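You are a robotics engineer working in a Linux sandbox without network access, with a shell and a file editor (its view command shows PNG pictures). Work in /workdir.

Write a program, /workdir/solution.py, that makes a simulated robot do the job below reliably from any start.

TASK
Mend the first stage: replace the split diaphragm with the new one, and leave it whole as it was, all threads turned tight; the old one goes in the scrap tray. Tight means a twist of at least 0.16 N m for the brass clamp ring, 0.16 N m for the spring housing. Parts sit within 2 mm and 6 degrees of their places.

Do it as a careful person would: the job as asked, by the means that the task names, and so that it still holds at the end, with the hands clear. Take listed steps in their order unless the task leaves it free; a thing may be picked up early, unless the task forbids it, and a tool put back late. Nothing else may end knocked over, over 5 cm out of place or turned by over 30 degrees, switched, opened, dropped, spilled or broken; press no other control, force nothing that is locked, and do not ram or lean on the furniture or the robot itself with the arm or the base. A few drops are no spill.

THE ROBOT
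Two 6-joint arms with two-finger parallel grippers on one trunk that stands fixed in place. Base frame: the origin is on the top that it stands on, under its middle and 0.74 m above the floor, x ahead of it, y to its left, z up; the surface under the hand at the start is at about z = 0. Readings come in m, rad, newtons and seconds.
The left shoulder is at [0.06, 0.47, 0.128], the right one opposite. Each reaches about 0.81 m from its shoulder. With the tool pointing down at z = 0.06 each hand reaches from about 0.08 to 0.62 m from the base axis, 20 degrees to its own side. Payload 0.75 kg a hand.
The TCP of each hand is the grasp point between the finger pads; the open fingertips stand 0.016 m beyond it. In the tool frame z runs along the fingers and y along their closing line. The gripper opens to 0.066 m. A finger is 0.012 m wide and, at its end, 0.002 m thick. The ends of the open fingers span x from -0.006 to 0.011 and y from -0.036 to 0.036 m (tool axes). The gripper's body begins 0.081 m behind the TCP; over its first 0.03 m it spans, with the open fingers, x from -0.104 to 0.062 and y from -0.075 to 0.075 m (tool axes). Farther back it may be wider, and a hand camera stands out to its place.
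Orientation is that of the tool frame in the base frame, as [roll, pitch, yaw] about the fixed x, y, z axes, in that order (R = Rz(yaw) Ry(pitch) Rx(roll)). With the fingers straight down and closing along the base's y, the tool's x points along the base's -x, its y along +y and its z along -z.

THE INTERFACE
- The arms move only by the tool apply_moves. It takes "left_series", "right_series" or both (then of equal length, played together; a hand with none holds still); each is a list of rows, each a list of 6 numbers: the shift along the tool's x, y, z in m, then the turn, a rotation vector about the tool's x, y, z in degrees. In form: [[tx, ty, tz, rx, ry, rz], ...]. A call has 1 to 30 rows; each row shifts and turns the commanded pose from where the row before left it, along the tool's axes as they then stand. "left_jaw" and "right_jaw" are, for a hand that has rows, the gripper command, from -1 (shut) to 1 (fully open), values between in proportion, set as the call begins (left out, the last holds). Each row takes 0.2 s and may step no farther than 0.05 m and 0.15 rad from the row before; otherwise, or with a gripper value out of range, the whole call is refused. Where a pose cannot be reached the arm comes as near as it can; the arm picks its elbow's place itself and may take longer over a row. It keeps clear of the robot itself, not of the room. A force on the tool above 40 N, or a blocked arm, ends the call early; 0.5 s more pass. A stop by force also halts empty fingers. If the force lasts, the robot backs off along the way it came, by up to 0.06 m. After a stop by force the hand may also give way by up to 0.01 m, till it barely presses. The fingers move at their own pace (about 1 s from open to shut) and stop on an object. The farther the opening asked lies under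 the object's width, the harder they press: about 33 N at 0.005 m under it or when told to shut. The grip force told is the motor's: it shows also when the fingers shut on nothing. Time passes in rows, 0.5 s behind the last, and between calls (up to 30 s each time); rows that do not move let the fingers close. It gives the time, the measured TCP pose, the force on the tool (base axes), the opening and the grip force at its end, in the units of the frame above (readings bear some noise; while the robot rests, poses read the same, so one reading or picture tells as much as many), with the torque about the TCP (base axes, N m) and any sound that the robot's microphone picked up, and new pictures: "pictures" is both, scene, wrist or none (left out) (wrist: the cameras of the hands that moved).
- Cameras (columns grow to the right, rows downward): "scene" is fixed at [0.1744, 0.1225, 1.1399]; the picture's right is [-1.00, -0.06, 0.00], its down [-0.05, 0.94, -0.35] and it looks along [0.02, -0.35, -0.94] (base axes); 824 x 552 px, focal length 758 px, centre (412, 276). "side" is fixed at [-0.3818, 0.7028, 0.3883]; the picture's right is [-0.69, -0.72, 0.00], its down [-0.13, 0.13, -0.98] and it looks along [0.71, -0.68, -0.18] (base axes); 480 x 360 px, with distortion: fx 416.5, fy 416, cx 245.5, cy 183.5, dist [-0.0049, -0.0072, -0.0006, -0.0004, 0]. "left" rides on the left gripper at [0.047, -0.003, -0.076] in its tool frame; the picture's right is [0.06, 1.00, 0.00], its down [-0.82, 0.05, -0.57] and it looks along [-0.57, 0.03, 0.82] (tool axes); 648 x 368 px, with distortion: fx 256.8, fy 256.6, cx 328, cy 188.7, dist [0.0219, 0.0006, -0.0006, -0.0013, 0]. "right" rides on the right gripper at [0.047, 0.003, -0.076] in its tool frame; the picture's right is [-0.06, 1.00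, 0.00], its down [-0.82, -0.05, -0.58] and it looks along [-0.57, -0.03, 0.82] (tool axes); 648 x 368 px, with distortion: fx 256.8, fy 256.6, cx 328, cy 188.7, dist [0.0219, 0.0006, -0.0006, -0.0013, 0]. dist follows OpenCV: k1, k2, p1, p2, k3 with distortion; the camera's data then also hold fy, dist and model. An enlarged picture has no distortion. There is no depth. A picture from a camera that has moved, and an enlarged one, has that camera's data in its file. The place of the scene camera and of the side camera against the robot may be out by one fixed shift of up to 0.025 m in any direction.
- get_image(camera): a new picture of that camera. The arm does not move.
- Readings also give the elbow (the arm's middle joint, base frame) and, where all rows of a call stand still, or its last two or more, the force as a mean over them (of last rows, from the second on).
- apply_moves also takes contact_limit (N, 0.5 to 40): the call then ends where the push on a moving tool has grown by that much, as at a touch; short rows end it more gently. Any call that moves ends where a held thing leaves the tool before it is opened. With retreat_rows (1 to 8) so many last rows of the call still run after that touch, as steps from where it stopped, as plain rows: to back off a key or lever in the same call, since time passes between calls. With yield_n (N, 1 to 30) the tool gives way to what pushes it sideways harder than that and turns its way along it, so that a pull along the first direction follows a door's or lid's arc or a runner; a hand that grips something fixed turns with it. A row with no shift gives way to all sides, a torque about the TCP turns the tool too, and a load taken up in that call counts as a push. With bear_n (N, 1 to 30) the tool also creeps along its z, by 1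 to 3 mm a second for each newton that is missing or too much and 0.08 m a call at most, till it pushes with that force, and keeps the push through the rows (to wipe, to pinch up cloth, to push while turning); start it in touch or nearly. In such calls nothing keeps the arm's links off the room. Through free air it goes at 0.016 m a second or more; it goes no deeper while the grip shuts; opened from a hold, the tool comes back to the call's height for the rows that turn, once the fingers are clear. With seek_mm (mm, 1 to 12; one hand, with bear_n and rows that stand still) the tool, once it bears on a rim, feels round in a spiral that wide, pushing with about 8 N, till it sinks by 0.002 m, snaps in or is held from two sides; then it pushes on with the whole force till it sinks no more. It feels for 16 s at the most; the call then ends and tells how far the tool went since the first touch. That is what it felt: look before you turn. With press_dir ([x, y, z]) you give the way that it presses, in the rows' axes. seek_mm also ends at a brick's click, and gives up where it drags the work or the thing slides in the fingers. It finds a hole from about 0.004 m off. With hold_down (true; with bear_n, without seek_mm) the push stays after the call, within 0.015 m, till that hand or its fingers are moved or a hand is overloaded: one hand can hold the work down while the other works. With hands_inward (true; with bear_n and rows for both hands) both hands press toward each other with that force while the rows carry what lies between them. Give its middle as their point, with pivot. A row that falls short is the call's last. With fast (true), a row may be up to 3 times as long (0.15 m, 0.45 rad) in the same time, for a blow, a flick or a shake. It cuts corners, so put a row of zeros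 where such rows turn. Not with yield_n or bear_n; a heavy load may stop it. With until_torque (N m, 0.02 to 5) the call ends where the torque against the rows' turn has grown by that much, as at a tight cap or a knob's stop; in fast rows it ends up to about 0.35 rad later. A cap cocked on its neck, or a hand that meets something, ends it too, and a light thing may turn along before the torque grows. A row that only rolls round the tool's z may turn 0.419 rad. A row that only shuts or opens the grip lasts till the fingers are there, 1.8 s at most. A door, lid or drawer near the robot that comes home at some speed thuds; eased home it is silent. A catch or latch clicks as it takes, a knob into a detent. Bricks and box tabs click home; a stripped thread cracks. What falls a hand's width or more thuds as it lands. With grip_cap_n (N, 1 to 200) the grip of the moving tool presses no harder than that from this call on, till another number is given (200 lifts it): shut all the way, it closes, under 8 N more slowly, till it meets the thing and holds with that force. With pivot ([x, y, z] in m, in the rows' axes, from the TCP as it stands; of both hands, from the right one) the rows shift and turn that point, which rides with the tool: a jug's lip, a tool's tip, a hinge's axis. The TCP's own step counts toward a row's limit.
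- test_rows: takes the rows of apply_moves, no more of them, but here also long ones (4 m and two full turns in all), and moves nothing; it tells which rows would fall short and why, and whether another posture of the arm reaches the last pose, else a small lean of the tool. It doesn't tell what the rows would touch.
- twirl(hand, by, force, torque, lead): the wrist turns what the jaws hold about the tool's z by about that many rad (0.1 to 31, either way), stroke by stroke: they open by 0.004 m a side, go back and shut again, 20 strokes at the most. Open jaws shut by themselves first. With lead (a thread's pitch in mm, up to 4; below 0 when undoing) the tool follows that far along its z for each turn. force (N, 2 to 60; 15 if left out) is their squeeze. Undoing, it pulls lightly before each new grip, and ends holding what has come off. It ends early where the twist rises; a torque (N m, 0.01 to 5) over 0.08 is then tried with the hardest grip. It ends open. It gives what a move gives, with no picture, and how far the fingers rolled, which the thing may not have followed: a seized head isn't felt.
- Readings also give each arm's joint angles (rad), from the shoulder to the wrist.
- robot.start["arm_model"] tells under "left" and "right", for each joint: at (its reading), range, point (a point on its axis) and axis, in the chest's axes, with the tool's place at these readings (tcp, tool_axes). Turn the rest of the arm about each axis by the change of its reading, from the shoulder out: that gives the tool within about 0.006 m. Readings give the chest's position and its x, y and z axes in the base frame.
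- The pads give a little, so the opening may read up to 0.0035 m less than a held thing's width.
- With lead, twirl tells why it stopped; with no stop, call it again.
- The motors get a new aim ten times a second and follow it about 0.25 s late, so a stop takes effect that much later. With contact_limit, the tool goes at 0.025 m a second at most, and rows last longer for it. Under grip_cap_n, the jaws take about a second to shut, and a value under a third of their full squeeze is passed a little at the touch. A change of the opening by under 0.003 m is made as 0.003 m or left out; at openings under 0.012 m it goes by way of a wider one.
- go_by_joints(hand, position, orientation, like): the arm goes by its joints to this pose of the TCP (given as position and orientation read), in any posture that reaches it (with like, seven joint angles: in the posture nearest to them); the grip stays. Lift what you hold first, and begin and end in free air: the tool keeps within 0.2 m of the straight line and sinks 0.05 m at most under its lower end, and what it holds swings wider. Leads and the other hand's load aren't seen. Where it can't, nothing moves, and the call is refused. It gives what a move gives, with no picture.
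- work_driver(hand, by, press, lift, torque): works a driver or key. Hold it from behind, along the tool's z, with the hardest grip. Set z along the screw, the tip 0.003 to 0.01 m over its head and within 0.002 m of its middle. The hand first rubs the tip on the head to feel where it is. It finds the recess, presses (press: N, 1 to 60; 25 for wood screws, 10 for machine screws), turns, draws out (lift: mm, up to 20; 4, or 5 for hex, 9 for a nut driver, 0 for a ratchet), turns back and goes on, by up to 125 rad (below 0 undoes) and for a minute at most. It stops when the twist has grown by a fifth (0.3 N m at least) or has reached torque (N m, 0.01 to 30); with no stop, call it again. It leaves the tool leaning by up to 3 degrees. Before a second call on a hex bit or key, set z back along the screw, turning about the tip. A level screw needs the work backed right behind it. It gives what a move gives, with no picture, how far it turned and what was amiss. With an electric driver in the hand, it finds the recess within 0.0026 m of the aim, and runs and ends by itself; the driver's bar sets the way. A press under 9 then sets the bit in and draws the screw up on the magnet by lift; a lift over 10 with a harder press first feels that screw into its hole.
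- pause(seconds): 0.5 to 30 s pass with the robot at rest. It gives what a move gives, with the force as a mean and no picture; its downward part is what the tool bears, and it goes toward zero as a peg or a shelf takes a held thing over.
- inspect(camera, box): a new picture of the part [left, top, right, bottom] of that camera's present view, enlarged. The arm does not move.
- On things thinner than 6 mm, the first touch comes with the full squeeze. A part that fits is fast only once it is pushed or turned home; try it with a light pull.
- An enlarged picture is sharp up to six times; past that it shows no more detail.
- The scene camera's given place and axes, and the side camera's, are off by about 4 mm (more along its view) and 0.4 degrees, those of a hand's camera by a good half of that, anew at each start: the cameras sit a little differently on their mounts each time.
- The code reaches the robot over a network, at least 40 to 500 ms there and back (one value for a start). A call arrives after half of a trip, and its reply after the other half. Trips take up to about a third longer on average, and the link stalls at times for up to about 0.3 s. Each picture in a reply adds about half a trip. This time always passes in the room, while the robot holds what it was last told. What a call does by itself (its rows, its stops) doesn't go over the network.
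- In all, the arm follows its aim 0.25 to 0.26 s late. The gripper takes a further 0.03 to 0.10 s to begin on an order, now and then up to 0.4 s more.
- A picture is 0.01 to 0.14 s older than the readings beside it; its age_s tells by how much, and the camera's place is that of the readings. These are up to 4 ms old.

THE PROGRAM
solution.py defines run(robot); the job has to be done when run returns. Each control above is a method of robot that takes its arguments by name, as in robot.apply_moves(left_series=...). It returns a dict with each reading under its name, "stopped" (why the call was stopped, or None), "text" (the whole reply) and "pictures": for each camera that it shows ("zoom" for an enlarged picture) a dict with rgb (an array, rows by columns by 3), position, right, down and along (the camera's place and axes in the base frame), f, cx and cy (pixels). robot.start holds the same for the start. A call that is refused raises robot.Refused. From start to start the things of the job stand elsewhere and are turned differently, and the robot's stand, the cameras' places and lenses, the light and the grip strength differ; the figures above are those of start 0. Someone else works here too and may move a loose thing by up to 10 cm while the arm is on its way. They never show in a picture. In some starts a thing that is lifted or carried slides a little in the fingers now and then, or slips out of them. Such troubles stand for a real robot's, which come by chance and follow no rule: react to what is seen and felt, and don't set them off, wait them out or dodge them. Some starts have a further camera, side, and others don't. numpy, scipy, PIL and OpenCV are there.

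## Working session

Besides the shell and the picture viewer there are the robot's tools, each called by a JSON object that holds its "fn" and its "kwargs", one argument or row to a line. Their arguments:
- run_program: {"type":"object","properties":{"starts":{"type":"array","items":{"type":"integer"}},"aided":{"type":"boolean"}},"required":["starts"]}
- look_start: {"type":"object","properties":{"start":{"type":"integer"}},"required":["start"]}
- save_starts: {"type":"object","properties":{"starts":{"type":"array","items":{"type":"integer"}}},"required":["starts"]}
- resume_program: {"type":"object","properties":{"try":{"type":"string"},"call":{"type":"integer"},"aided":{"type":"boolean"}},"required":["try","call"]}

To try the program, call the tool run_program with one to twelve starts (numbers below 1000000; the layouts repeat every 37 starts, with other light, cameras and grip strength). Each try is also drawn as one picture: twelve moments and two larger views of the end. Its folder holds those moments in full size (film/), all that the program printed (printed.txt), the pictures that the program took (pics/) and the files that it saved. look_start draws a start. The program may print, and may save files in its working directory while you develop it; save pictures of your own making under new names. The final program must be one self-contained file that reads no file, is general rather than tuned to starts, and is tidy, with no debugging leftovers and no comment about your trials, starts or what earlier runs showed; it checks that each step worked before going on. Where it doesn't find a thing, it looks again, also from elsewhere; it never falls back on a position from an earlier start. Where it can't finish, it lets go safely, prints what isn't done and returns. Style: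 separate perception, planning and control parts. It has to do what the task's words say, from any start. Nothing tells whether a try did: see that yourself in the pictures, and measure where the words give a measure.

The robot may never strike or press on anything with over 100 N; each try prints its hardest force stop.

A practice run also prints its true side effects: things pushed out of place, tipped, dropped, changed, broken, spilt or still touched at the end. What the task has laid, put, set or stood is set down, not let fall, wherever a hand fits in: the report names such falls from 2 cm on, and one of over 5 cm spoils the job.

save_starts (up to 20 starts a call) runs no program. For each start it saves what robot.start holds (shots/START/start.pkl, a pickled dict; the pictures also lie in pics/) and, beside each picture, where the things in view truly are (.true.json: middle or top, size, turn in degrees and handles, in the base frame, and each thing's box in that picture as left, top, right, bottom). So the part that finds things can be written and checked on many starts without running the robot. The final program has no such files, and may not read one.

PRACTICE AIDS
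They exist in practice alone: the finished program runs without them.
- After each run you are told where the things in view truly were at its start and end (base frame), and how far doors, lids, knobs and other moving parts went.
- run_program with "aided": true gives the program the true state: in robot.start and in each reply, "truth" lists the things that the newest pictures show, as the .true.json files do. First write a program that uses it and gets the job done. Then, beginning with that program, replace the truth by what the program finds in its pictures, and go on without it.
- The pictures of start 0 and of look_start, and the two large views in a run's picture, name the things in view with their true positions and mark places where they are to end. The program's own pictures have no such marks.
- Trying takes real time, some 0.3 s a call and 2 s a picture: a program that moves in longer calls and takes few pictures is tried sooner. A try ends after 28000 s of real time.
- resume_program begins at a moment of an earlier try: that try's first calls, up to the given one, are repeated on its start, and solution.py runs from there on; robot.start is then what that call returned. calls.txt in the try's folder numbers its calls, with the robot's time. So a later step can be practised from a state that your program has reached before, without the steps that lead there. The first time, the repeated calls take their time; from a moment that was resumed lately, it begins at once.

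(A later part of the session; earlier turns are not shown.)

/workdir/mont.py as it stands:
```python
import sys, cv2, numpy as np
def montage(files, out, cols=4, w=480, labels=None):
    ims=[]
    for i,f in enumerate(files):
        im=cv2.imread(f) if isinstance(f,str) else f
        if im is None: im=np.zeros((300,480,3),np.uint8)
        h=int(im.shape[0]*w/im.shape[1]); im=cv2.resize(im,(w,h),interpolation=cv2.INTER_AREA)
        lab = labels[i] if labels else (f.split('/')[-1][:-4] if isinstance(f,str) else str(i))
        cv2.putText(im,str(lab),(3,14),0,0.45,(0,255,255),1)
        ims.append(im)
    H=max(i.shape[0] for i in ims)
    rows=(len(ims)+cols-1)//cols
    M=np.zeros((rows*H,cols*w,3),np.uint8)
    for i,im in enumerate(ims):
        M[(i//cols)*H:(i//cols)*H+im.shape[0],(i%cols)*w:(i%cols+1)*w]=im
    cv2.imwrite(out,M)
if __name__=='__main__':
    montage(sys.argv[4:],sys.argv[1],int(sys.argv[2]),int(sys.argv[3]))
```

```bash
cd /workdir && cat src/e_job.py; cat src/z_dev.py 2>/dev/null || cat z_dev.py; cat shapes0.py mk.sh e20.py e22.py o.sh
```

```text
# =============================================================================
# The job
# =============================================================================

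class Job:
    def __init__(self, robot):
        self.arm = Arm(robot)
        self.holder = None
        self.spots = {}
        self.top = HOUSING_TOP

    def plate_points(self):
        corners = np.array([[1, 1, 0], [1, -1, 0], [-1, 1, 0], [-1, -1, 0]]) * np.r_[PLATE_HALF + 4 * MM, 0]
        return on_holder(self.holder, np.vstack([corners + PLATE_TOP * UP, ring_points(0.02, self.top, 8)[0]]))

    def around(self, place, part, margin=5 * MM):
        return np.vstack([place + ring_points(part.radius + margin, z, 12)[0] for z in (0, part.height)])

    def survey(self):
        arm, rig = self.arm, self.arm.rig
        arm.travel([0.27, -0.33, 0.27], 0.0, 0.25); T(self, 'survey')
        view = arm.look()
        self.holder = spot_plate(view, (0.08, -0.62), (0.48, -0.02))
        self.holder, share = calibrate(rig, self.holder, [view], spans=(0.08, 0.05, 0.03, 0.015))
        views = [arm.look(self.plate_points())]
        self.holder, share = calibrate(rig, self.holder, views)
        for yaw, back, height in ((-1.7, 0.10, 0.2), (1.7, 0.04, 0.2), (0.0, 0.025, 0.175)):
            arm.travel(at_height(self.holder, height) - back * about_z(yaw)[:, 0], yaw); T(self, 'view')
            views.append(arm.look(self.plate_points()))
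            self.holder, share = calibrate(rig, self.holder, views, spans=(0.06, 0.03, 0.015, 0.008))
            print(self.holder, share)
        arm.travel([[self.holder[0] - 0.03, self.holder[1] + 0.05, 0.185], [0.21, self.holder[1] + 0.2, 0.17]], 0.0, 0.3); T(self, 'parking')
        arm.look()
        fingers = arm.look(arm.where() + np.array([[10, -40, 16], [-4, 40, 16]]) * MM @ arm.axes.T)
        self.holder, share = calibrate(rig, self.holder, views, fingers, spans=(0.03, 0.015, 0.008))
        print(self.holder, share, rig.errors * 1e3)
        self.tray = np.array(arm.robot.truth['reducer scrap']['top'])
        self.new = np.array(arm.robot.truth['new diaphragm']['centre']) - 6.3 * MM * UP
        obstacles = fixed_obstacles(arm.chain, self.holder) + [Obstacle(self.tray[:2], TRAY_RADIUS, TRAY_RIM)]
        taken = {}
        for part in (SPRING, THRUST_RING, PAD, CLAMP_RING, HOUSING):
            taken[part] = next(spot for spot in parking_spots(arm.chain, self.holder, part, obstacles, taken)
                               if arm.can_reach(at_height(spot, FINGERTIP + part.hold), radial_yaw(arm.chain, spot)))
        self.spots = {part.name: at_height(spot, 0.0) for part, spot in taken.items()}
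        print(self.spots)

    def go_over(self, place, point, yaw, **options):
        """Carry a point of the tool high over everything, then down to the place."""
        arm = self.arm
        high = max(self.top, HOUSING.height) + 20 * MM + max(FINGERTIP - point[2], 0) + 0
        now = arm.where(point)
        if norm(now[:2] - place[:2]) < 0.03:
            return arm.travel(place, yaw, point=point, **options)
        if now[2] < high - 5 * MM:
            arm.travel(at_height(now, high), point=point, rest=0)
        over = at_height(place, max(high, place[2]))
        arm.travel([over, place], yaw, point=point, **options)

    def hover(self, part, place, yaw):
        """Open fingers just over a part."""
        tips = np.r_[part.grip_point[:2], FINGERTIP]
        self.go_over(place + (part.height + 12 * MM) * UP, tips, yaw, opening=FULL_OPENING); T(self, 'hover ' + part.name, tips)

    def grip(self, part, place, first=True):
        arm = self.arm
        leeway = np.array(((0.6, 0.5, 1.0) if first else (0.8, 1.2, 1.2)) if part.pitch else (1.0, 0.5, 0.7)) * MM
        if arm.where(part.grip_point)[2] - place[2] > 14 * MM:
            arm.travel(place + 8 * MM * UP, point=part.grip_point, pace=0.02, opening=part.width + 14 * MM)
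        good = arm.approach(place, part.grip_point, leeway); T(self, f'at {part.name} {good} {place * 1e3}', part.grip_point)
        point = arm.in_tool(place) * [1, 0, 1]
        if part.pitch:
            arm.relax(opening=0.0)
        if not part.pitch or arm.reading["right_grasp_force"] < 10:
            arm.set_jaws(0.0)
        T(self, 'shut', point)
        if abs(arm.opening - part.width) > 3 * MM:
            raise Trouble("grip")
        return point

    def lift(self, part, point, height):
        arm = self.arm
        start = arm.where(point)
        arm.lift(12 * MM, pace=0.004); T(self, 'lift', point)
        if height > start[2] + 12 * MM:
            arm.travel(at_height(start, height), point=point, pace=0.015); T(self, 'lift', point)

    def let_go(self, part, point):
        arm = self.arm
        arm.relax(); T(self, 'relax', point)
        arm.set_jaws(part.width + 14 * MM); T(self, 'open', point)
        arm.lift(part.height - part.hold + 12 * MM); T(self, 'up', point)

    def regrip(self, part, point, roll):
        arm = self.arm
        place = arm.where(point)
        arm.relax(opening=part.width + 12 * MM)
        arm.roll(roll - arm.joints[5]); T(self, 'back', point)
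        return self.grip(part, place, False)

    def unscrew(self, part, place, point):
        arm = self.arm
        arm.roll(-0.3, pace=0.06); T(self, 'loosen', point)
        for stroke in range(8):
            angle = -ROLL_LIMIT - arm.joints[5]
            stopped = arm.roll(angle, -part.pitch * angle / (2 * np.pi), until_torque=0.3); T(self, 'undo', point)
            SHOW(self, part, arm.where(point))
            if stroke >= (4 if part is HOUSING else 2):
                before = arm.where(point)[2]
                arm.lift(3 * MM, free=False, rest=2); T(self, 'pull', point)
                if arm.where(point)[2] - before > 2.4 * MM:
                    return point
                arm.lift(before - arm.where(point)[2], free=False); T(self, 'unpull', point)
            point = self.regrip(part, point, ROLL_LIMIT)
        raise Trouble("not off")

    def take_off(self, part):
        arm = self.arm
        yaw = radial_yaw(arm.chain, self.holder)
        self.hover(part, at_height(self.holder, part.seat), yaw)
        self.holder, count = follow_holder(arm.look(self.plate_points()), self.holder); print('holder', self.holder, count)
        place = at_height(self.holder, part.seat)
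        SHOW(self, part, place)
        point = self.grip(part, place)
        SHOW(self, part, place)
        if part.pitch:
            point = self.unscrew(part, place, point)
        self.lift(part, point, part.below + 15 * MM)
        self.top = part.below
        SHOW(self, part, arm.where(point))
        return point

    def park(self, part):
        arm = self.arm
        point = self.take_off(part)
        place = self.spots[part.name] if part is not DIAPHRAGM else self.tray - [0, 0.015, 0]
        self.go_over(place + 20 * MM * UP, point, radial_yaw(arm.chain, place) if part is not DIAPHRAGM else np.pi / 2); T(self, 'over spot', point)
        SHOW(self, part, arm.where(point))
        arm.travel(place + 4 * MM * UP, point=point, pace=0.01); T(self, 'over', point)
        arm.press(arm.where(point) - 10 * MM * UP, point); T(self, 'down', point)
        self.spots[part.name] = arm.where(point)
        self.let_go(part, point)
        SHOW(self, part, self.spots[part.name])

    def fit(self, part):
        arm = self.arm
        place = self.spots[part.name] if part is not DIAPHRAGM else self.new
        self.hover(part, place, radial_yaw(arm.chain, place) if part is not DIAPHRAGM else -np.pi / 2)
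        SHOW(self, part, place)
        point = self.grip(part, place)
        SHOW(self, part, place)
        self.lift(part, point, 0)
        self.go_over(at_height(self.holder, part.below + 22 * MM), point, radial_yaw(arm.chain, self.holder)); T(self, 'over stack', point)
        self.holder, count = follow_holder(arm.look(self.plate_points()), self.holder); print('holder', self.holder, count)
        SHOW(self, part, arm.where(point))
        arm.look(np.vstack([at_height(self.holder, z) + ring_points(0.024, 0, 12)[0] for z in (0.08, self.top)]))
        MARK(self, 'insert', point=point)
        self.insert(part, point)

    def insert(self, part, point):
        arm = self.arm
        good = arm.approach(at_height(self.holder, part.below + 2 * MM), point); T(self, f'entry {good} {self.holder * 1e3}', point)
        if part.below > part.entry + 10 * MM:
            arm.approach(at_height(self.holder, part.entry + 2 * MM), point); T(self, 'entry', point)
        arm.press(at_height(self.holder, part.seat - 3 * MM), point); T(self, 'in', point)
        SHOW(self, part, arm.where(point))
        if part.pitch:
            MARK(self, 'screw', point=point)
            point = self.screw(part, point)
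        self.let_go(part, point)
        self.top = part.seat + part.height
        SHOW(self, part, at_height(self.holder, part.seat))

    def screw(self, part, point):
        arm = self.arm
        for stroke in range(8):
            angle = ROLL_LIMIT - arm.joints[5]
            stopped = arm.roll(angle, -part.pitch * angle / (2 * np.pi), pace=0.2, until_torque=0.25); T(self, 'do', point)
            SHOW(self, part, arm.where(point))
            if stopped:
                return point
            point = self.regrip(part, point, -ROLL_LIMIT)
        raise Trouble("not tight")

    def stages(self):
        return ([(self.survey,)] + [(self.park, part) for part in STACK + [DIAPHRAGM]]
                + [(self.fit, part) for part in [DIAPHRAGM] + STACK[::-1]])


import pickle, contextlib, traceback, base64, zlib
np.set_printoptions(precision=3, suppress=True, linewidth=200)
STATE=None
class Log:
    def __init__(self, robot):
        self._r=robot; self.start=robot.start; self.Refused=robot.Refused; self.log=[('start',{},self._strip(robot.start))]; self.n=0; self.truth={}; self.last=robot.start; self._tr(robot.start); self.tag=''
    def _tr(self,r):
        for t in r.get('truth',[]) or []: self.truth[t['name']]=t
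    def _strip(self,r):
        d={k:v for k,v in r.items() if k!='pictures'}
        d['pictures']={c:{k:v for k,v in p.items() if k!='rgb'} for c,p in (r.get('pictures') or {}).items()}
        return d
    def __getattr__(self,name):
        f=getattr(self._r,name)
        def g(**k):
            r=f(**k); self.n+=1; self._tr(r)
            d=self._strip(r); a=getattr(self,'_arm',None) if '_arm' in self.__dict__ else None
            if a is not None: d['rig']=a.rig.errors.copy()
            d['tag']=self.tag
            self.log.append((name,k,d))
            for c,p in (r.get('pictures') or {}).items(): cv2.imwrite(f'c{self.n:03d}_{c}.png',p['rgb'][:,:,::-1])
            if 'right_position' in r: self.last=r
            return r
        return g
    def save(self): pickle.dump(self.log,open('log.pkl','wb'))
def extra(r):
    return ' | '.join(l for l in r['text'].split('\n') if not l.startswith(('left_','right_','chest','time_s','right joints','truth')))[:300]
def tell(a,tag,point=(0,0,0)):
    r=a.reading; rv=np.degrees(turn_vector(a.axes@pointing_down(a.yaw).T))
    print(f"#{a.robot.n} {tag} t={r['time_s']:.0f} p={(a.where(point)*1e3).round(1)} tilt={rv[:2].round(1)} j6={a.joints[5]:.2f} F={[round(f) for f in r['right_contact_force']]} Tz={r['right_torque'][2]} w={r['right_gripper_width']*1e3:.1f} g={r['right_grasp_force']:.0f} {r['stopped'] or ''} {extra(r)}")
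def T(job,tag,point=(0,0,0)):
    tell(job.arm,tag,point)
    if 'passed its limit' in (job.arm.reading['stopped'] or '') and 'force' in job.arm.reading['stopped'] or job.arm.reading['right_contact_force'][2]<-24: raise Trouble('dev stop')
def T_(arm,tag,point): tell(arm,tag,point)
NAMES={'diaphragm':['split diaphragm','new diaphragm'],'thrust ring':['white thrust ring'],'clamp ring':['brass clamp ring'],'spring pad':['black spring pad'],'spring with its guide':['main spring','red spring guide'],'spring housing':['spring housing']}
def TRUTH(job,part):
    r=job.arm.robot; now={t['name']:t for t in r.log[-1][2].get('truth',[])}
    print(f'  #{r.n} truth',' ; '.join(f"{n.split()[0]} {[round(v*1e3) for v in now[n]['centre'][:2]+now[n]['foot_top_z'][:1]]} yaw {now[n]['yaw']:.0f} tilt {now[n]['tilt']}" for n in NAMES[part.name]+['first stage body'] if n in now))
def SHOW(job,part,place):
    r=job.arm.robot; r.tag=(part.name,np.array(place)); v=job.arm.look(job.around(place,part)); r.tag=''; TRUTH(job,part); return v
def MARK(job,what,**k):
    a=job.arm; r=a.robot
    d=dict(job={n:v for n,v in vars(job).items() if n!='arm'},arm={n:v for n,v in vars(a).items() if n not in('robot','chain','rig')},errors=a.rig.errors,start=r.log[0][2],n=r.n,stage=job.stage,what=what,k=k,truth=r.truth)
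    d['arm']['reading']=r._strip(a.reading)
    pickle.dump(d,open(f'state_{r.n:03d}.pkl','wb')); print(f'== mark {r.n} {what} stage {job.stage}')
def restore(r):
    d=pickle.loads(zlib.decompress(base64.b64decode(STATE)))
    s=dict(d['start']); s['pictures']={'right':dict(s['pictures']['right'],rgb=np.zeros((368,648,3),np.uint8))}
    r.start=s; r.log=[('start',{},d['start'])]+[('old',{},{})]*d['n']; r.n=d['n']; r.truth=d['truth']
    job=Job(r); vars(job).update(d['job']); vars(job.arm).update(d['arm']); job.arm.rig.errors=d['errors']; r._arm=job.arm
    return job,d
def go_on(job,first,last=99):
    for i,(f,*args) in enumerate(job.stages()):
        if first<=i<=last:
            job.stage=i; MARK(job,'stage'); f(*args)
    job.stage=min(last,i)+1; MARK(job,'stage')
def run(robot):
    r=Log(robot)
    with open('out.txt','w',buffering=1) as f, contextlib.redirect_stdout(f):
        try: main(r)
        except Exception: traceback.print_exc(file=f)
        finally: r.save()
SH={'diaphragm':Shape([(13.15,2.3),(6.55,2.4),(4.55,11.6),(3.72,12.5)],[(0,13.0,0,2.1),(0,4.4,2.3,11.5)]),
'thrust ring':Shape([(13.1,7.4),(9.55,7.4),(12.65,8.1),(9.9,8.2),(13.1,0.4),(9.55,0.4)],[(9.7,12.95,0.4,7.3)]),
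'clamp ring':Shape([(10.55,18),(18.6,18.1),(10.6,14.8)],[(10.7,18.4,14.9,17.9),(15,19.5,0,16.5)]),
'spring pad':Shape([(8.85,7.5),(5.15,16.5),(4.35,18.1),(8.85,0)],[(0,8.7,0,7.3),(0,5,7.5,16.3)]),
'spring with its guide':Shape([(10.05,35.2),(9.15,36.5),(10.05,27.8)],[(0,9.9,27.8,35),(0,9.3,0,27.8)]),
'spring housing':Shape([(3.9,71.3),(12.85,71.3),(15.1,69.2)],[(0,24,0,24),(0,20,24,45),(0,14.8,45,69)]),
'body':Shape([(13.65,88.9),(15.2,90),(20.15,83),(21.15,81),(22.6,74.1)],[(13.8,15.1,82,88.8),(0,20,74,81)])}
#!/bin/bash
# mk.sh eNN.py [runs/xxx/state_NNN.pkl]
cat src/[a-e]_*.py src/z_dev.py $1 > solution.py
if [ -n "$2" ]; then python3 -c "
import base64,zlib,sys
print('STATE=%r'%base64.b64encode(zlib.compress(open('$2','rb').read())).decode())" >> solution.py; fi
python3 -c "import ast;ast.parse(open('solution.py').read())"
def main(r):
    job=Job(r); r._arm=job.arm; go_on(job,0)
def main(r):
    job,d=restore(r); go_on(job,d['stage'])
#!/bin/bash
d=${D:-$(ls -td runs/*/ | head -1)}; echo $d; grep -v "^  File\|^    " $d/out.txt | sed 's/stopped in row/STOP row/; s/(right hand)//; s/; the commanded pose.*//' | cut -c1-${W:-165}
```

View /workdir/start0/pics/000_scene.png

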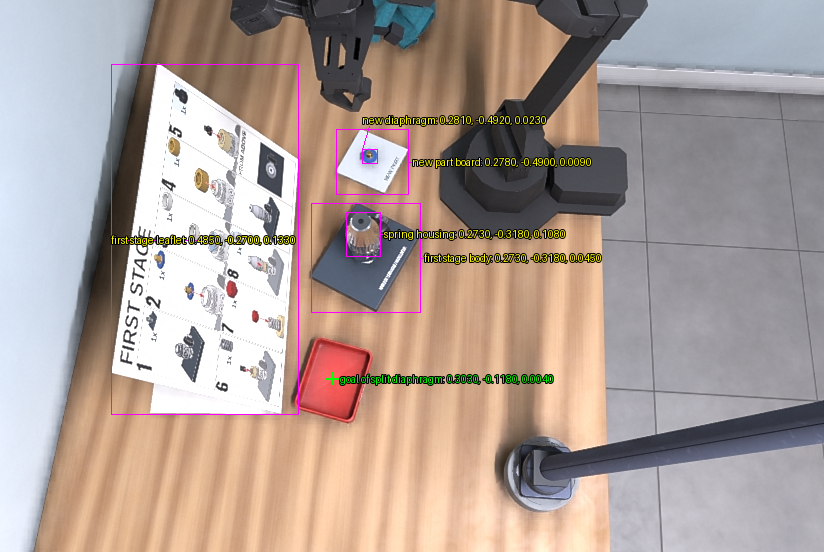

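```bash
cd /workdir && ls runs; ls runs/020_start0 | head -150 | tr '\n' ' '; D=runs/020_start0 W=150 ./o.sh | sed -n 1,400p | awk 'NR<=120'; cat off.py t11.py
```

```text
001_start0
003_start0
004_start0
004_start1
004_start2
005_start0
006_start0
007_start0
008_start0
009_start0
010_start0
011_start3
011_start4
011_start5
011_start7
012_start0
012_start1
012_start2
012_start3
012_start4
012_start5
012_start6
012_start7
012_start8
012_start9
013_start0
013_start1
014_start0
014_start1
014_start9
015_start0
015_start1
015_start2
016_start0
016_start1
016_start2
017_start2
018_start2
019_start2
020_start0
c110_zoom.png c111_zoom.png c117_zoom.png c120_zoom.png c122_zoom.png c130_zoom.png c133_zoom.png c134_zoom.png c140_zoom.png c143_zoom.png c148_zoom.png c154_zoom.png c162_zoom.png c166_zoom.png c169_zoom.png c178_zoom.png c181_zoom.png c182_zoom.png c188_zoom.png c191_zoom.png c194_zoom.png c202_zoom.png c205_zoom.png c206_zoom.png c213_zoom.png c216_zoom.png c218_zoom.png c229_zoom.png c232_zoom.png c238_zoom.png c242_zoom.png c243_zoom.png c244_zoom.png c254_zoom.png c258_zoom.png c260_zoom.png c267_zoom.png c271_zoom.png c272_zoom.png c273_zoom.png c289_zoom.png c293_zoom.png c295_zoom.png c301_zoom.png c305_zoom.png c306_zoom.png c307_zoom.png c320_zoom.png c322_zoom.png c327_zoom.png c331_zoom.png c334_zoom.png c340_zoom.png c344_zoom.png c345_zoom.png c346_zoom.png c353_zoom.png c357_zoom.png c359_zoom.png c365_zoom.png c369_zoom.png c370_zoom.png c371_zoom.png c380_zoom.png c384_zoom.png c386_zoom.png c392_zoom.png c396_zoom.png c397_zoom.png c398_zoom.png c410_zoom.png c412_zoom.png c417_zoom.png c424_zoom.png c430_zoom.png c437_zoom.png c441_zoom.png calls.txt film film.png log.pkl out.txt pics printed.txt solution.py state_107.pkl state_130.pkl state_178.pkl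 state_202.pkl state_229.pkl state_244.pkl state_258.pkl state_273.pkl state_293.pkl state_307.pkl state_320.pkl state_331.pkl state_346.pkl state_357.pkl state_371.pkl state_384.pkl state_398.pkl state_410.pkl state_441.pkl runs/020_start0
== mark 107 stage stage 3
#109 hover spring pad t=146 p=[ 274.3 -312.   122.9] tilt=[-0.   0.6] j6=0.01 F=[2, 2, 5] Tz=-0.04 w=66.1 g=0  
holder [ 0.273 -0.313  1.154] 80
  #111 truth black [273, -318, 94] yaw -115 tilt 0 ; first [273, -318, 0] yaw -115 tilt 0
#115 at spring pad True [ 273.02  -313.002   94.   ] t=151 p=[ 273.4 -312.7   94.3] tilt=[-0.1  0.2] j6=0.02 F=[1, 1, 4] Tz=-0.01 w=23.5 g=0  
#116 shut t=152 p=[ 272.8 -313.1   93.8] tilt=[-0.1  0.3] j6=0.02 F=[0, 0, 4] Tz=-0.02 w=8.4 g=34  
  #117 truth black [273, -318, 94] yaw -115 tilt 0 ; first [273, -318, 0] yaw -115 tilt 0
#118 lift t=154 p=[ 273.1 -313.2  106.3] tilt=[-0.1 -0. ] j6=0.02 F=[0, -1, -8] Tz=-0.02 w=8.4 g=33  
#119 lift t=154 p=[ 272.2 -312.5  116. ] tilt=[ 0.3 -0.1] j6=0.02 F=[1, 1, -6] Tz=0.0 w=8.4 g=33  
  #120 truth black [272, -318, 116] yaw -115 tilt 1 ; first [273, -318, 0] yaw -115 tilt 0
#121 over spot t=158 p=[ 150.3 -182.2   17.7] tilt=[-0.9 -0.2] j6=0.04 F=[1, 3, 4] Tz=0.02 w=8.4 g=34  
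  #122 truth black [152, -186, 17] yaw -79 tilt 1 ; first [273, -318, 0] yaw -115 tilt 0
#123 over t=159 p=[ 151.3 -181.2    2.7] tilt=[-0.1 -0.3] j6=0.03 F=[0, 2, 5] Tz=0.04 w=8.4 g=33  
#124 press t=160 p=[ 150.9 -181.4    1.1] tilt=[-0.1 -0.3] j6=0.03 F=[0, 2, 5] Tz=-0.03 w=8.4 g=33  
#125 press t=161 p=[ 151.1 -181.2   -0.1] tilt=[-0.2 -0.2] j6=0.03 F=[0, -1, 13] Tz=0.01 w=8.4 g=33  
#126 down t=162 p=[ 151.1 -181.1   -0.1] tilt=[-0.1 -0.2] j6=0.03 F=[-2, -5, 10] Tz=0.02 w=8.4 g=33  
#127 relax t=163 p=[ 150.2 -181.1   -0.1] tilt=[-0.2 -0. ] j6=0.03 F=[-1, -2, -2] Tz=0.0 w=8.4 g=33  
#128 open t=164 p=[ 150.3 -181.4    0.1] tilt=[-0.3  0. ] j6=0.03 F=[0, -2, -3] Tz=-0.02 w=24.4 g=0  
#129 up t=165 p=[ 149.3 -181.    20.5] tilt=[-0.2  0.3] j6=0.03 F=[1, -1, -6] Tz=0.01 w=24.4 g=0  
  #130 truth black [152, -185, 0] yaw -80 tilt 0 ; first [273, -318, 0] yaw -115 tilt 0
== mark 130 stage stage 4
#132 hover clamp ring t=169 p=[ 273.9 -312.1  113.7] tilt=[0.2 0.1] j6=0.02 F=[1, 2, 4] Tz=-0.02 w=66.1 g=0  
holder [ 0.273 -0.313  1.155] 76
  #134 truth brass [273, -318, 82] yaw -115 tilt 0 ; first [273, -318, 0] yaw -115 tilt 0
#138 at clamp ring True [ 273.153 -312.812   82.   ] t=174 p=[ 273.5 -313.    82.4] tilt=[0.1 0.2] j6=0.02 F=[1, 1, 6] Tz=-0.07 w=51.9 g=0  
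#139 shut t=175 p=[ 273.2 -312.9   81.5] tilt=[0.1 0.1] j6=0.02 F=[2, 1, 1] Tz=-0.01 w=38.3 g=33  
  #140 truth brass [273, -318, 82] yaw -115 tilt 0 ; first [273, -318, 0] yaw -115 tilt 0
#141 loosen t=177 p=[ 273.3 -312.9   81.5] tilt=[0.1 0.2] j6=-0.25 F=[3, 3, 0] Tz=-0.29 w=37.7 g=33  
#142 undo t=179 p=[ 273.5 -312.5   82.1] tilt=[-0.2  0.4] j6=-2.89 F=[0, 1, 0] Tz=-0.07 w=37.7 g=33  
  #143 truth brass [273, -318, 83] yaw 46 tilt 0 ; first [273, -318, 0] yaw -115 tilt 0
#145 back t=184 p=[ 273.  -311.9   82.5] tilt=[-0.1  0.4] j6=2.87 F=[4, 3, 0] Tz=0.03 w=49.6 g=0  
#145 at clamp ring True [ 273.259 -312.443   82.028] t=184 p=[ 272.9 -312.    82.9] tilt=[-0.1  0.4] j6=2.87 F=[4, 3, 0] Tz=0.03 w=49.6 g=0  
#146 shut t=185 p=[ 273.2 -312.6   82. ] tilt=[-0.3  0.2] j6=2.87 F=[3, 1, 2] Tz=-0.06 w=38.0 g=33  
#147 undo t=189 p=[ 273.1 -312.6   83.3] tilt=[-0.3  0.1] j6=-2.87 F=[2, 0, 0] Tz=-0.02 w=38.0 g=32  
  #148 truth brass [273, -318, 84] yaw 15 tilt 0 ; first [273, -318, 0] yaw -115 tilt 0
#150 back t=193 p=[ 273.5 -312.    83.5] tilt=[-0.2 -0.2] j6=2.87 F=[2, 1, -1] Tz=0.04 w=50.2 g=0  
#151 at clamp ring True [ 273.493 -312.432   82.886] t=195 p=[ 273.3 -312.3   82.3] tilt=[-0.2 -0.2] j6=2.87 F=[6, 5, 3] Tz=0.02 w=50.2 g=0  
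#152 shut t=196 p=[ 273.4 -312.5   82.9] tilt=[-0.2 -0.3] j6=2.88 F=[1, 0, 0] Tz=0.0 w=38.3 g=33  
#153 undo t=200 p=[ 273.6 -312.6   84.3] tilt=[-0.2 -0.4] j6=-2.86 F=[0, -2, -5] Tz=-0.04 w=38.0 g=33  
  #154 truth brass [273, -318, 86] yaw -16 tilt 0 ; first [273, -318, 0] yaw -115 tilt 0
#155 pull t=201 p=[ 273.3 -312.8   84.6] tilt=[-0.3 -0.2] j6=-2.88 F=[6, 6, -18] Tz=0.04 w=38.0 g=33  
#156 unpull t=202 p=[ 273.3 -312.8   84.6] tilt=[-0.3 -0.3] j6=-2.88 F=[10, 6, -5] Tz=0.0 w=38.0 g=33  
#158 back t=207 p=[ 272.6 -312.7   87.4] tilt=[-0.1 -0.6] j6=2.87 F=[-1, 0, 0] Tz=-0.03 w=50.2 g=0  
#159 at clamp ring True [ 273.296 -312.796   84.565] t=208 p=[ 273.3 -312.5   84.8] tilt=[ 0.  -0.9] j6=2.88 F=[3, 3, 3] Tz=-0.04 w=50.2 g=0  
#160 shut t=209 p=[ 273.3 -312.6   84.5] tilt=[ 0.1 -1. ] j6=2.88 F=[2, 1, -1] Tz=-0.02 w=37.7 g=33  
#161 undo t=213 p=[ 273.1 -312.8   85.6] tilt=[ 0.1 -1.1] j6=-2.86 F=[4, 1, -4] Tz=0.0 w=37.7 g=33  
  #162 truth brass [272, -318, 87] yaw -46 tilt 1 ; first [272, -318, 0] yaw -115 tilt 0
#163 pull t=214 p=[ 272.5 -312.8   91.5] tilt=[ 0.4 -1.6] j6=-2.88 F=[-2, 0, -8] Tz=0.03 w=37.7 g=33  
#164 lift t=216 p=[ 271.7 -313.8  105.1] tilt=[ 0.5 -1.9] j6=-2.88 F=[0, -1, -8] Tz=-0.02 w=37.7 g=33  
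#165 lift t=217 p=[ 272.7 -312.3  112.1] tilt=[0. 0.] j6=-2.90 F=[-7, -4, -4] Tz=0.0 w=37.7 g=33  
  #166 truth brass [272, -318, 113] yaw -45 tilt 1 ; first [272, -318, 0] yaw -115 tilt 0
#168 over spot t=222 p=[ 170.9 -141.6   16.5] tilt=[-1.   0.2] j6=0.04 F=[2, 3, 4] Tz=-0.06 w=37.7 g=33  
  #169 truth brass [173, -146, 17] yaw -178 tilt 1 ; first [272, -318, 0] yaw -115 tilt 0
#170 over t=224 p=[ 170.3 -141.7    2.2] tilt=[-0.1 -0.2] j6=0.04 F=[2, 3, 3] Tz=-0.01 w=37.7 g=33  
#171 press t=224 p=[ 169.9 -140.8    1.3] tilt=[ 0.1 -0.1] j6=0.04 F=[1, 2, 4] Tz=0.0 w=37.7 g=33  
#172 press t=226 p=[ 170.2 -141.8   -0.6] tilt=[-0.1 -0. ] j6=0.03 F=[-1, 0, 4] Tz=-0.01 w=37.7 g=33  
#173 press t=226 p=[ 170.6 -142.    -1.3] tilt=[-0.2 -0. ] j6=0.03 F=[-2, -2, 7] Tz=-0.04 w=37.7 g=33  
#174 down t=227 p=[ 170.8 -141.9   -1.3] tilt=[-0.1 -0. ] j6=0.03 F=[0, -3, 8] Tz=-0.06 w=37.7 g=33  
#175 relax t=228 p=[ 170.8 -141.8   -1.4] tilt=[-0.1 -0. ] j6=0.03 F=[-1, 2, -3] Tz=0.02 w=37.7 g=33  
#176 open t=229 p=[ 170.9 -141.7   -1.3] tilt=[-0.1 -0. ] j6=0.03 F=[0, 3, -2] Tz=0.0 w=51.6 g=0  
#177 up t=231 p=[ 170.4 -141.9   26.8] tilt=[0.2 0.1] j6=0.03 F=[0, -2, -7] Tz=0.0 w=51.6 g=0  
  #178 truth brass [173, -146, 0] yaw -178 tilt 0 ; first [272, -318, 0] yaw -115 tilt 0
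== mark 178 stage stage 5
#180 hover thrust ring t=235 p=[ 272.7 -311.6  109.1] tilt=[ 0.4 -0.2] j6=0.02 F=[0, 2, 6] Tz=-0.09 w=65.8 g=0  
holder [ 0.273 -0.313  1.155] 70
  #182 truth white [272, -318, 88] yaw -115 tilt 0 ; first [272, -318, 0] yaw -115 tilt 0
#186 at thrust ring True [ 273.123 -312.819   88.   ] t=239 p=[ 273.  -312.9   87.8] tilt=[-0.3  0.4] j6=0.02 F=[-2, -4, 1] Tz=-0.02 w=38.6 g=0  
#187 shut t=241 p=[ 273.3 -312.6   88.1] tilt=[-0.3  0.4] j6=0.02 F=[-4, -4, 0] Tz=-0.01 w=24.1 g=33  
  #188 truth white [273, -318, 88] yaw -115 tilt 0 ; first [272, -318, 0] yaw -115 tilt 0
#189 lift t=242 p=[ 273.5 -311.9  103. ] tilt=[-0.2  0.1] j6=0.02 F=[0, -1, -7] Tz=-0.01 w=24.1 g=33  
#190 lift t=243 p=[ 273.  -311.7  112.2] tilt=[0.1 0.1] j6=0.02 F=[-1, 0, -7] Tz=0.0 w=24.1 g=33  
  #191 truth white [272, -317, 113] yaw -115 tilt 1 ; first [272, -318, 0] yaw -115 tilt 0
#193 over spot t=247 p=[ 130.3 -222.9   17.4] tilt=[-0.7 -0.4] j6=0.04 F=[0, 2, 5] Tz=0.02 w=24.1 g=32  
  #194 truth white [131, -227, 17] yaw -77 tilt 1 ; first [272, -318, 0] yaw -115 tilt 0
#195 over t=249 p=[ 131.2 -219.8    4.2] tilt=[-0.4 -0. ] j6=0.03 F=[0, 3, 4] Tz=0.02 w=24.1 g=33  
#196 press t=250 p=[ 131.4 -219.3    2.6] tilt=[-0.4 -0. ] j6=0.03 F=[1, 2, 4] Tz=0.0 w=24.1 g=32  
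#197 press t=251 p=[ 131.1 -220.1    0.2] tilt=[-0.4 -0. ] j6=0.03 F=[1, 3, 4] Tz=0.01 w=24.1 g=33  
#198 down t=252 p=[ 131.1 -219.6   -0.1] tilt=[-0.1 -0. ] j6=0.03 F=[0, 1, 16] Tz=0.02 w=24.1 g=32  
#199 relax t=253 p=[ 131.1 -219.5   -0.2] tilt=[-0.1  0.1] j6=0.02 F=[0, 2, -2] Tz=0.04 w=24.1 g=33  
#200 open t=254 p=[ 131.7 -219.3   -0.1] tilt=[-0.  -0.1] j6=0.02 F=[1, 4, -2] Tz=-0.02 w=39.1 g=0  
#201 up t=255 p=[ 130.7 -218.5   17.4] tilt=[0.2 0.2] j6=0.01 F=[-1, -1, -6] Tz=0.04 w=39.1 g=0  
  #202 truth white [132, -223, 0] yaw -77 tilt 0 ; first [272, -318, 0] yaw -115 tilt 0
== mark 202 stage stage 6
#204 hover diaphragm t=259 p=[ 273.8 -311.3  109.2] tilt=[0.3 0.1] j6=0.02 F=[1, 2, 5] Tz=-0.02 w=66.1 g=0  
holder [ 0.273 -0.313  1.155] 70
  #206 truth split [272, -318, 85] yaw -115 tilt 0 ; new [281, -492, 17] yaw -112 tilt 0 ; first [272, -318, 0] yaw -115 tilt 0
#211 at diaphragm True [ 273.094 -312.995   85.   ] t=265 p=[ 272.3 -313.    84.8] tilt=[ 0.1 -0. ] j6=0.03 F=[0, 0, 5] Tz=0.01 w=22.3 g=0  
#212 shut t=266 p=[ 272.7 -312.6   84.6] tilt=[-0.   0.1] j6=0.03 F=[0, -1, 4] Tz=0.0 w=7.2 g=33  
  #213 truth split [272, -318, 85] yaw -115 tilt 0 ; new [281, -492, 17] yaw -112 tilt 0 ; first [272, -318, 0] yaw -115 tilt 0
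#214 lift t=268 p=[ 271.9 -312.1   99.1] tilt=[-0.1 -0.2] j6=0.04 F=[0, -1, -6] Tz=0.05 w=7.2 g=33  
#215 lift t=269 p=[ 272.3 -312.   105.1] tilt=[ 0.2 -0. ] j6=0.02 F=[0, 1, -7] Tz=0.02 w=7.2 g=33  
  #216 truth split [272, -317, 106] yaw -114 tilt 0 ; new [281, -492, 17] yaw -112 tilt 0 ; first [272, -318, 0] yaw -115 tilt 0
#217 over spot t=272 p=[ 304.1 -135.    18.1] tilt=[-0.9 -0. ] j6=-0.58 F=[1, 3, 4] Tz=0.06 w=7.2 g=33  
  #218 truth split [306, -141, 19] yaw -62 tilt 1 ; new [281, -492, 17] yaw -112 tilt 0 ; first [272, -318, 0] yaw -115 tilt 0
#219 over t=274 p=[ 303.4 -132.5    8.5] tilt=[-0.1  0.3] j6=-0.59 F=[1, 3, 4] Tz=0.02 w=7.2 g=33  
#220 press t=275 p=[ 303.1 -133.3    6.7] tilt=[-0.   0.3] j6=-0.59 F=[2, 2, 4] Tz=0.04 w=7.2 g=33  
#221 press t=276 p=[ 302.9 -133.6    4.7] tilt=[-0.1  0.3] j6=-0.59 F=[2, 4, 4] Tz=0.02 w=7.2 g=33  
#222 press t=277 p=[ 302.7 -134.1    3.1] tilt=[0.  0.2] j6=-0.59 F=[2, 3, 8] Tz=0.01 w=7.2 g=33  
#223 press t=278 p=[ 303.2 -133.2    3.2] tilt=[-0.2  0.5] j6=-0.59 F=[-6, -9, 3] Tz=0.02 w=7.2 g=33  
#224 press t=279 p=[ 304.2 -131.6    3.1] tilt=[-0.1  0.4] j6=-0.59 F=[-7, -10, 4] Tz=0.0 w=7.2 g=33  
#225 down t=280 p=[ 304.2 -131.4    3.1] tilt=[-0.1  0.4] j6=-0.59 F=[-2, -5, 7] Tz=0.02 w=7.2 g=33  
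#226 relax t=281 p=[ 304.4 -131.4    2.9] tilt=[-0.1  0.3] j6=-0.59 F=[2, 4, 2] Tz=-0.01 w=7.2 g=33  
#227 open t=283 p=[ 304.3 -131.2    3.1] tilt=[-0.1  0.3] j6=-0.59 F=[-1, -2, -1] Tz=0.02 w=22.3 g=0  
#228 up t=284 p=[ 303.  -132.9   18.1] tilt=[-0.3  0.4] j6=-0.59 F=[-2, -1, -6] Tz=0.06 w=22.3 g=0  
  #229 truth split [307, -137, 4] yaw -62 tilt 0 ; new [281, -492, 17] yaw -112 tilt 0 ; first [272, -318, 0] yaw -115 tilt 0
== mark 229 stage stage 7
#231 hover diaphragm t=291 p=[ 281.6 -488.8   45. ] tilt=[ 0.7 -1.1] j6=1.48 F=[1, -1, 6] Tz=0.0 w=65.5 g=0  
  #232 truth new [281, -492, 17] yaw -112 tilt 0 ; first [272, -318, 0] yaw -115 tilt 0
#236 at diaphragm True [ 281.  -492.    16.7] t=295 p=[ 281.  -492.3   16.1] tilt=[ 0.2 -0.1] j6=1.48 F=[2, 1, 6] Tz=-0.02 w=22.0 g=0  
#237 shut t=296 p=[ 280.5 -492.    15.6] tilt=[0.2 0.2] j6=1.48 F=[2, 0, 6] Tz=0.02 w=7.5 g=33  
  #238 truth new [278, -492, 17] yaw -113 tilt 0 ; first [272, -318, 0] yaw -115 tilt 0
#239 lift t=298 p=[ 280.6 -492.2   29. ] tilt=[0.1 0.1] j6=1.49 F=[-1, 1, -8] Tz=0.03 w=7.5 g=33  
#241 over stack t=303 p=[ 273.8 -313.1  109.2] tilt=[-0.7  0.3] j6=0.03 F=[-6, -6, -3] Tz=-0.03 w=7.5 g=33  
holder [ 0.273 -0.313  1.154] 57
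  #243 truth new [269, -321, 111] yaw 14 tilt 0 ; first [272, -318, 0] yaw -115 tilt 0
== mark 244 insert stage 7
#251 entry False [ 272.87  -313.021 1153.89 ] t=312 p=[ 272.5 -313.9   90.1] tilt=[-0.3 -0.4] j6=0.04 F=[2, 1, 6] Tz=0.0 w=7.5 g=33  
#252 press t=313 p=[ 272.8 -313.1   89. ] tilt=[-0.3 -0.4] j6=0.04 F=[1, -1, 4] Tz=-0.01 w=7.5 g=33  
#253 in t=314 p=[ 272.9 -313.    88.6] tilt=[-0.3 -0.4] j6=0.04 F=[2, 0, 16] Tz=-0.01 w=7.8 g=33  
# offline helpers on top of src
import pickle,sys,glob,time
exec(''.join(open(f).read() for f in sorted(glob.glob('/workdir/src/[a-e]_*.py'))))
np.set_printoptions(precision=3, suppress=True, linewidth=170)
from mont import montage
def load(run):
    L=pickle.load(open(f'/workdir/runs/{run}/log.pkl','rb'))
    if 'right' in L[0][2]['pictures']: L[0][2]['pictures']['right']['rgb']=np.zeros((368,648,3),np.uint8)
    return L
def pic(run,L,i):
    P=L[i][2]['pictures']; name=list(P)[0]; d=dict(P[name]); d['rgb']=cv2.imread(f'/workdir/runs/{run}/c{i:03d}_{name}.png')[:,:,::-1]; return d
def seedq(L,i):
    while 'right_joint angles' not in L[i][2]: i-=1
    return np.array(L[i][2]['right_joint angles'])[Chain.MOVING]
def wid(L,i):
    while 'right_gripper_width' not in L[i][2]: i-=1
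    return L[i][2]['right_gripper_width']
def getview(run,L,i,rig): return View(pic(run,L,i),rig,seedq(L,i),wid(L,i))
def draw(im,uv,col=(0,255,0),s=1,r=12):
    for u in np.asarray(uv).reshape(-1,2):
        if np.all(np.abs(u)<5000): cv2.circle(im,(int((u[0]+.5)*s*16-8),int((u[1]+.5)*s*16-8)),r,col,-1,cv2.LINE_AA,4)
def bgr(v,s=1):
    im=np.clip(v.rgb[:,:,::-1],0,255).astype(np.uint8).copy()
    return cv2.resize(im,None,fx=s,fy=s,interpolation=cv2.INTER_CUBIC) if s!=1 else im
def hit(v,uv,z):
    n=(np.asarray(uv,float)-v.centre)/v.focal
    if v.distortion is not None: n=cv2.undistortPoints(n.reshape(-1,1,2),np.eye(3),np.array(v.distortion,float)).reshape(n.shape)
    d=np.concatenate([n,np.ones(n.shape[:-1]+(1,))],-1)@v.axes.T
    return v.position+d*((z-v.position[2])/d[...,2:3])
def truth(r): return {t['name']:t for t in r.get('truth',[])}
def rig_of(L):
    ch=Chain(L[0][2]); return Rig(ch,L[0][2])
def view_at(run,L,i,rig):
    rig.errors=L[i][2]['rig'].copy(); return getview(run,L,i,rig)
from off import *
exec(open('shapes0.py').read())
def show(v,sh,f,others=()):
    im=bgr(v); P=sh.placed(f.place,f.tilt); vis=in_sight(v,sh,f.place,others); draw(im,v.project(P)[vis],r=14); return im
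if __name__=='__main__':
  ims=[];labs=[]
  for run in ('020_start0','016_start0','016_start1','016_start2'):
    L=load(run); rig=rig_of(L)
    for i,(n,k,d) in enumerate(L):
        if n=='inspect' and d.get('tag'):
            name,p=d['tag']; v=view_at(run,L,i,rig); held=wid(L,i)<{'diaphragm':.012,'thrust ring':.028,'clamp ring':.041,'spring pad':.012,'spring with its guide':.02,'spring housing':.051}[name]
            t=time.time(); f=fit_shape(v,SH[name],p,doubt=1.5e-3 if held else .7e-3,sway=0.03 if held else .01)
            print(run[-6:],i,name[:12].ljust(12),'H' if held else ' ',((f.place-p)*1e3).round(2),np.degrees(f.tilt).round(1),round(f.share,2),round(time.time()-t,2))
            if i in (111,117,120,130,134,166,178,182,191,206,216,232,243,258,345,370,359,386,397,96): ims.append(show(v,SH[name],f)); labs.append(i)
  montage(ims,'pics/m.png',4,400,labs)
```

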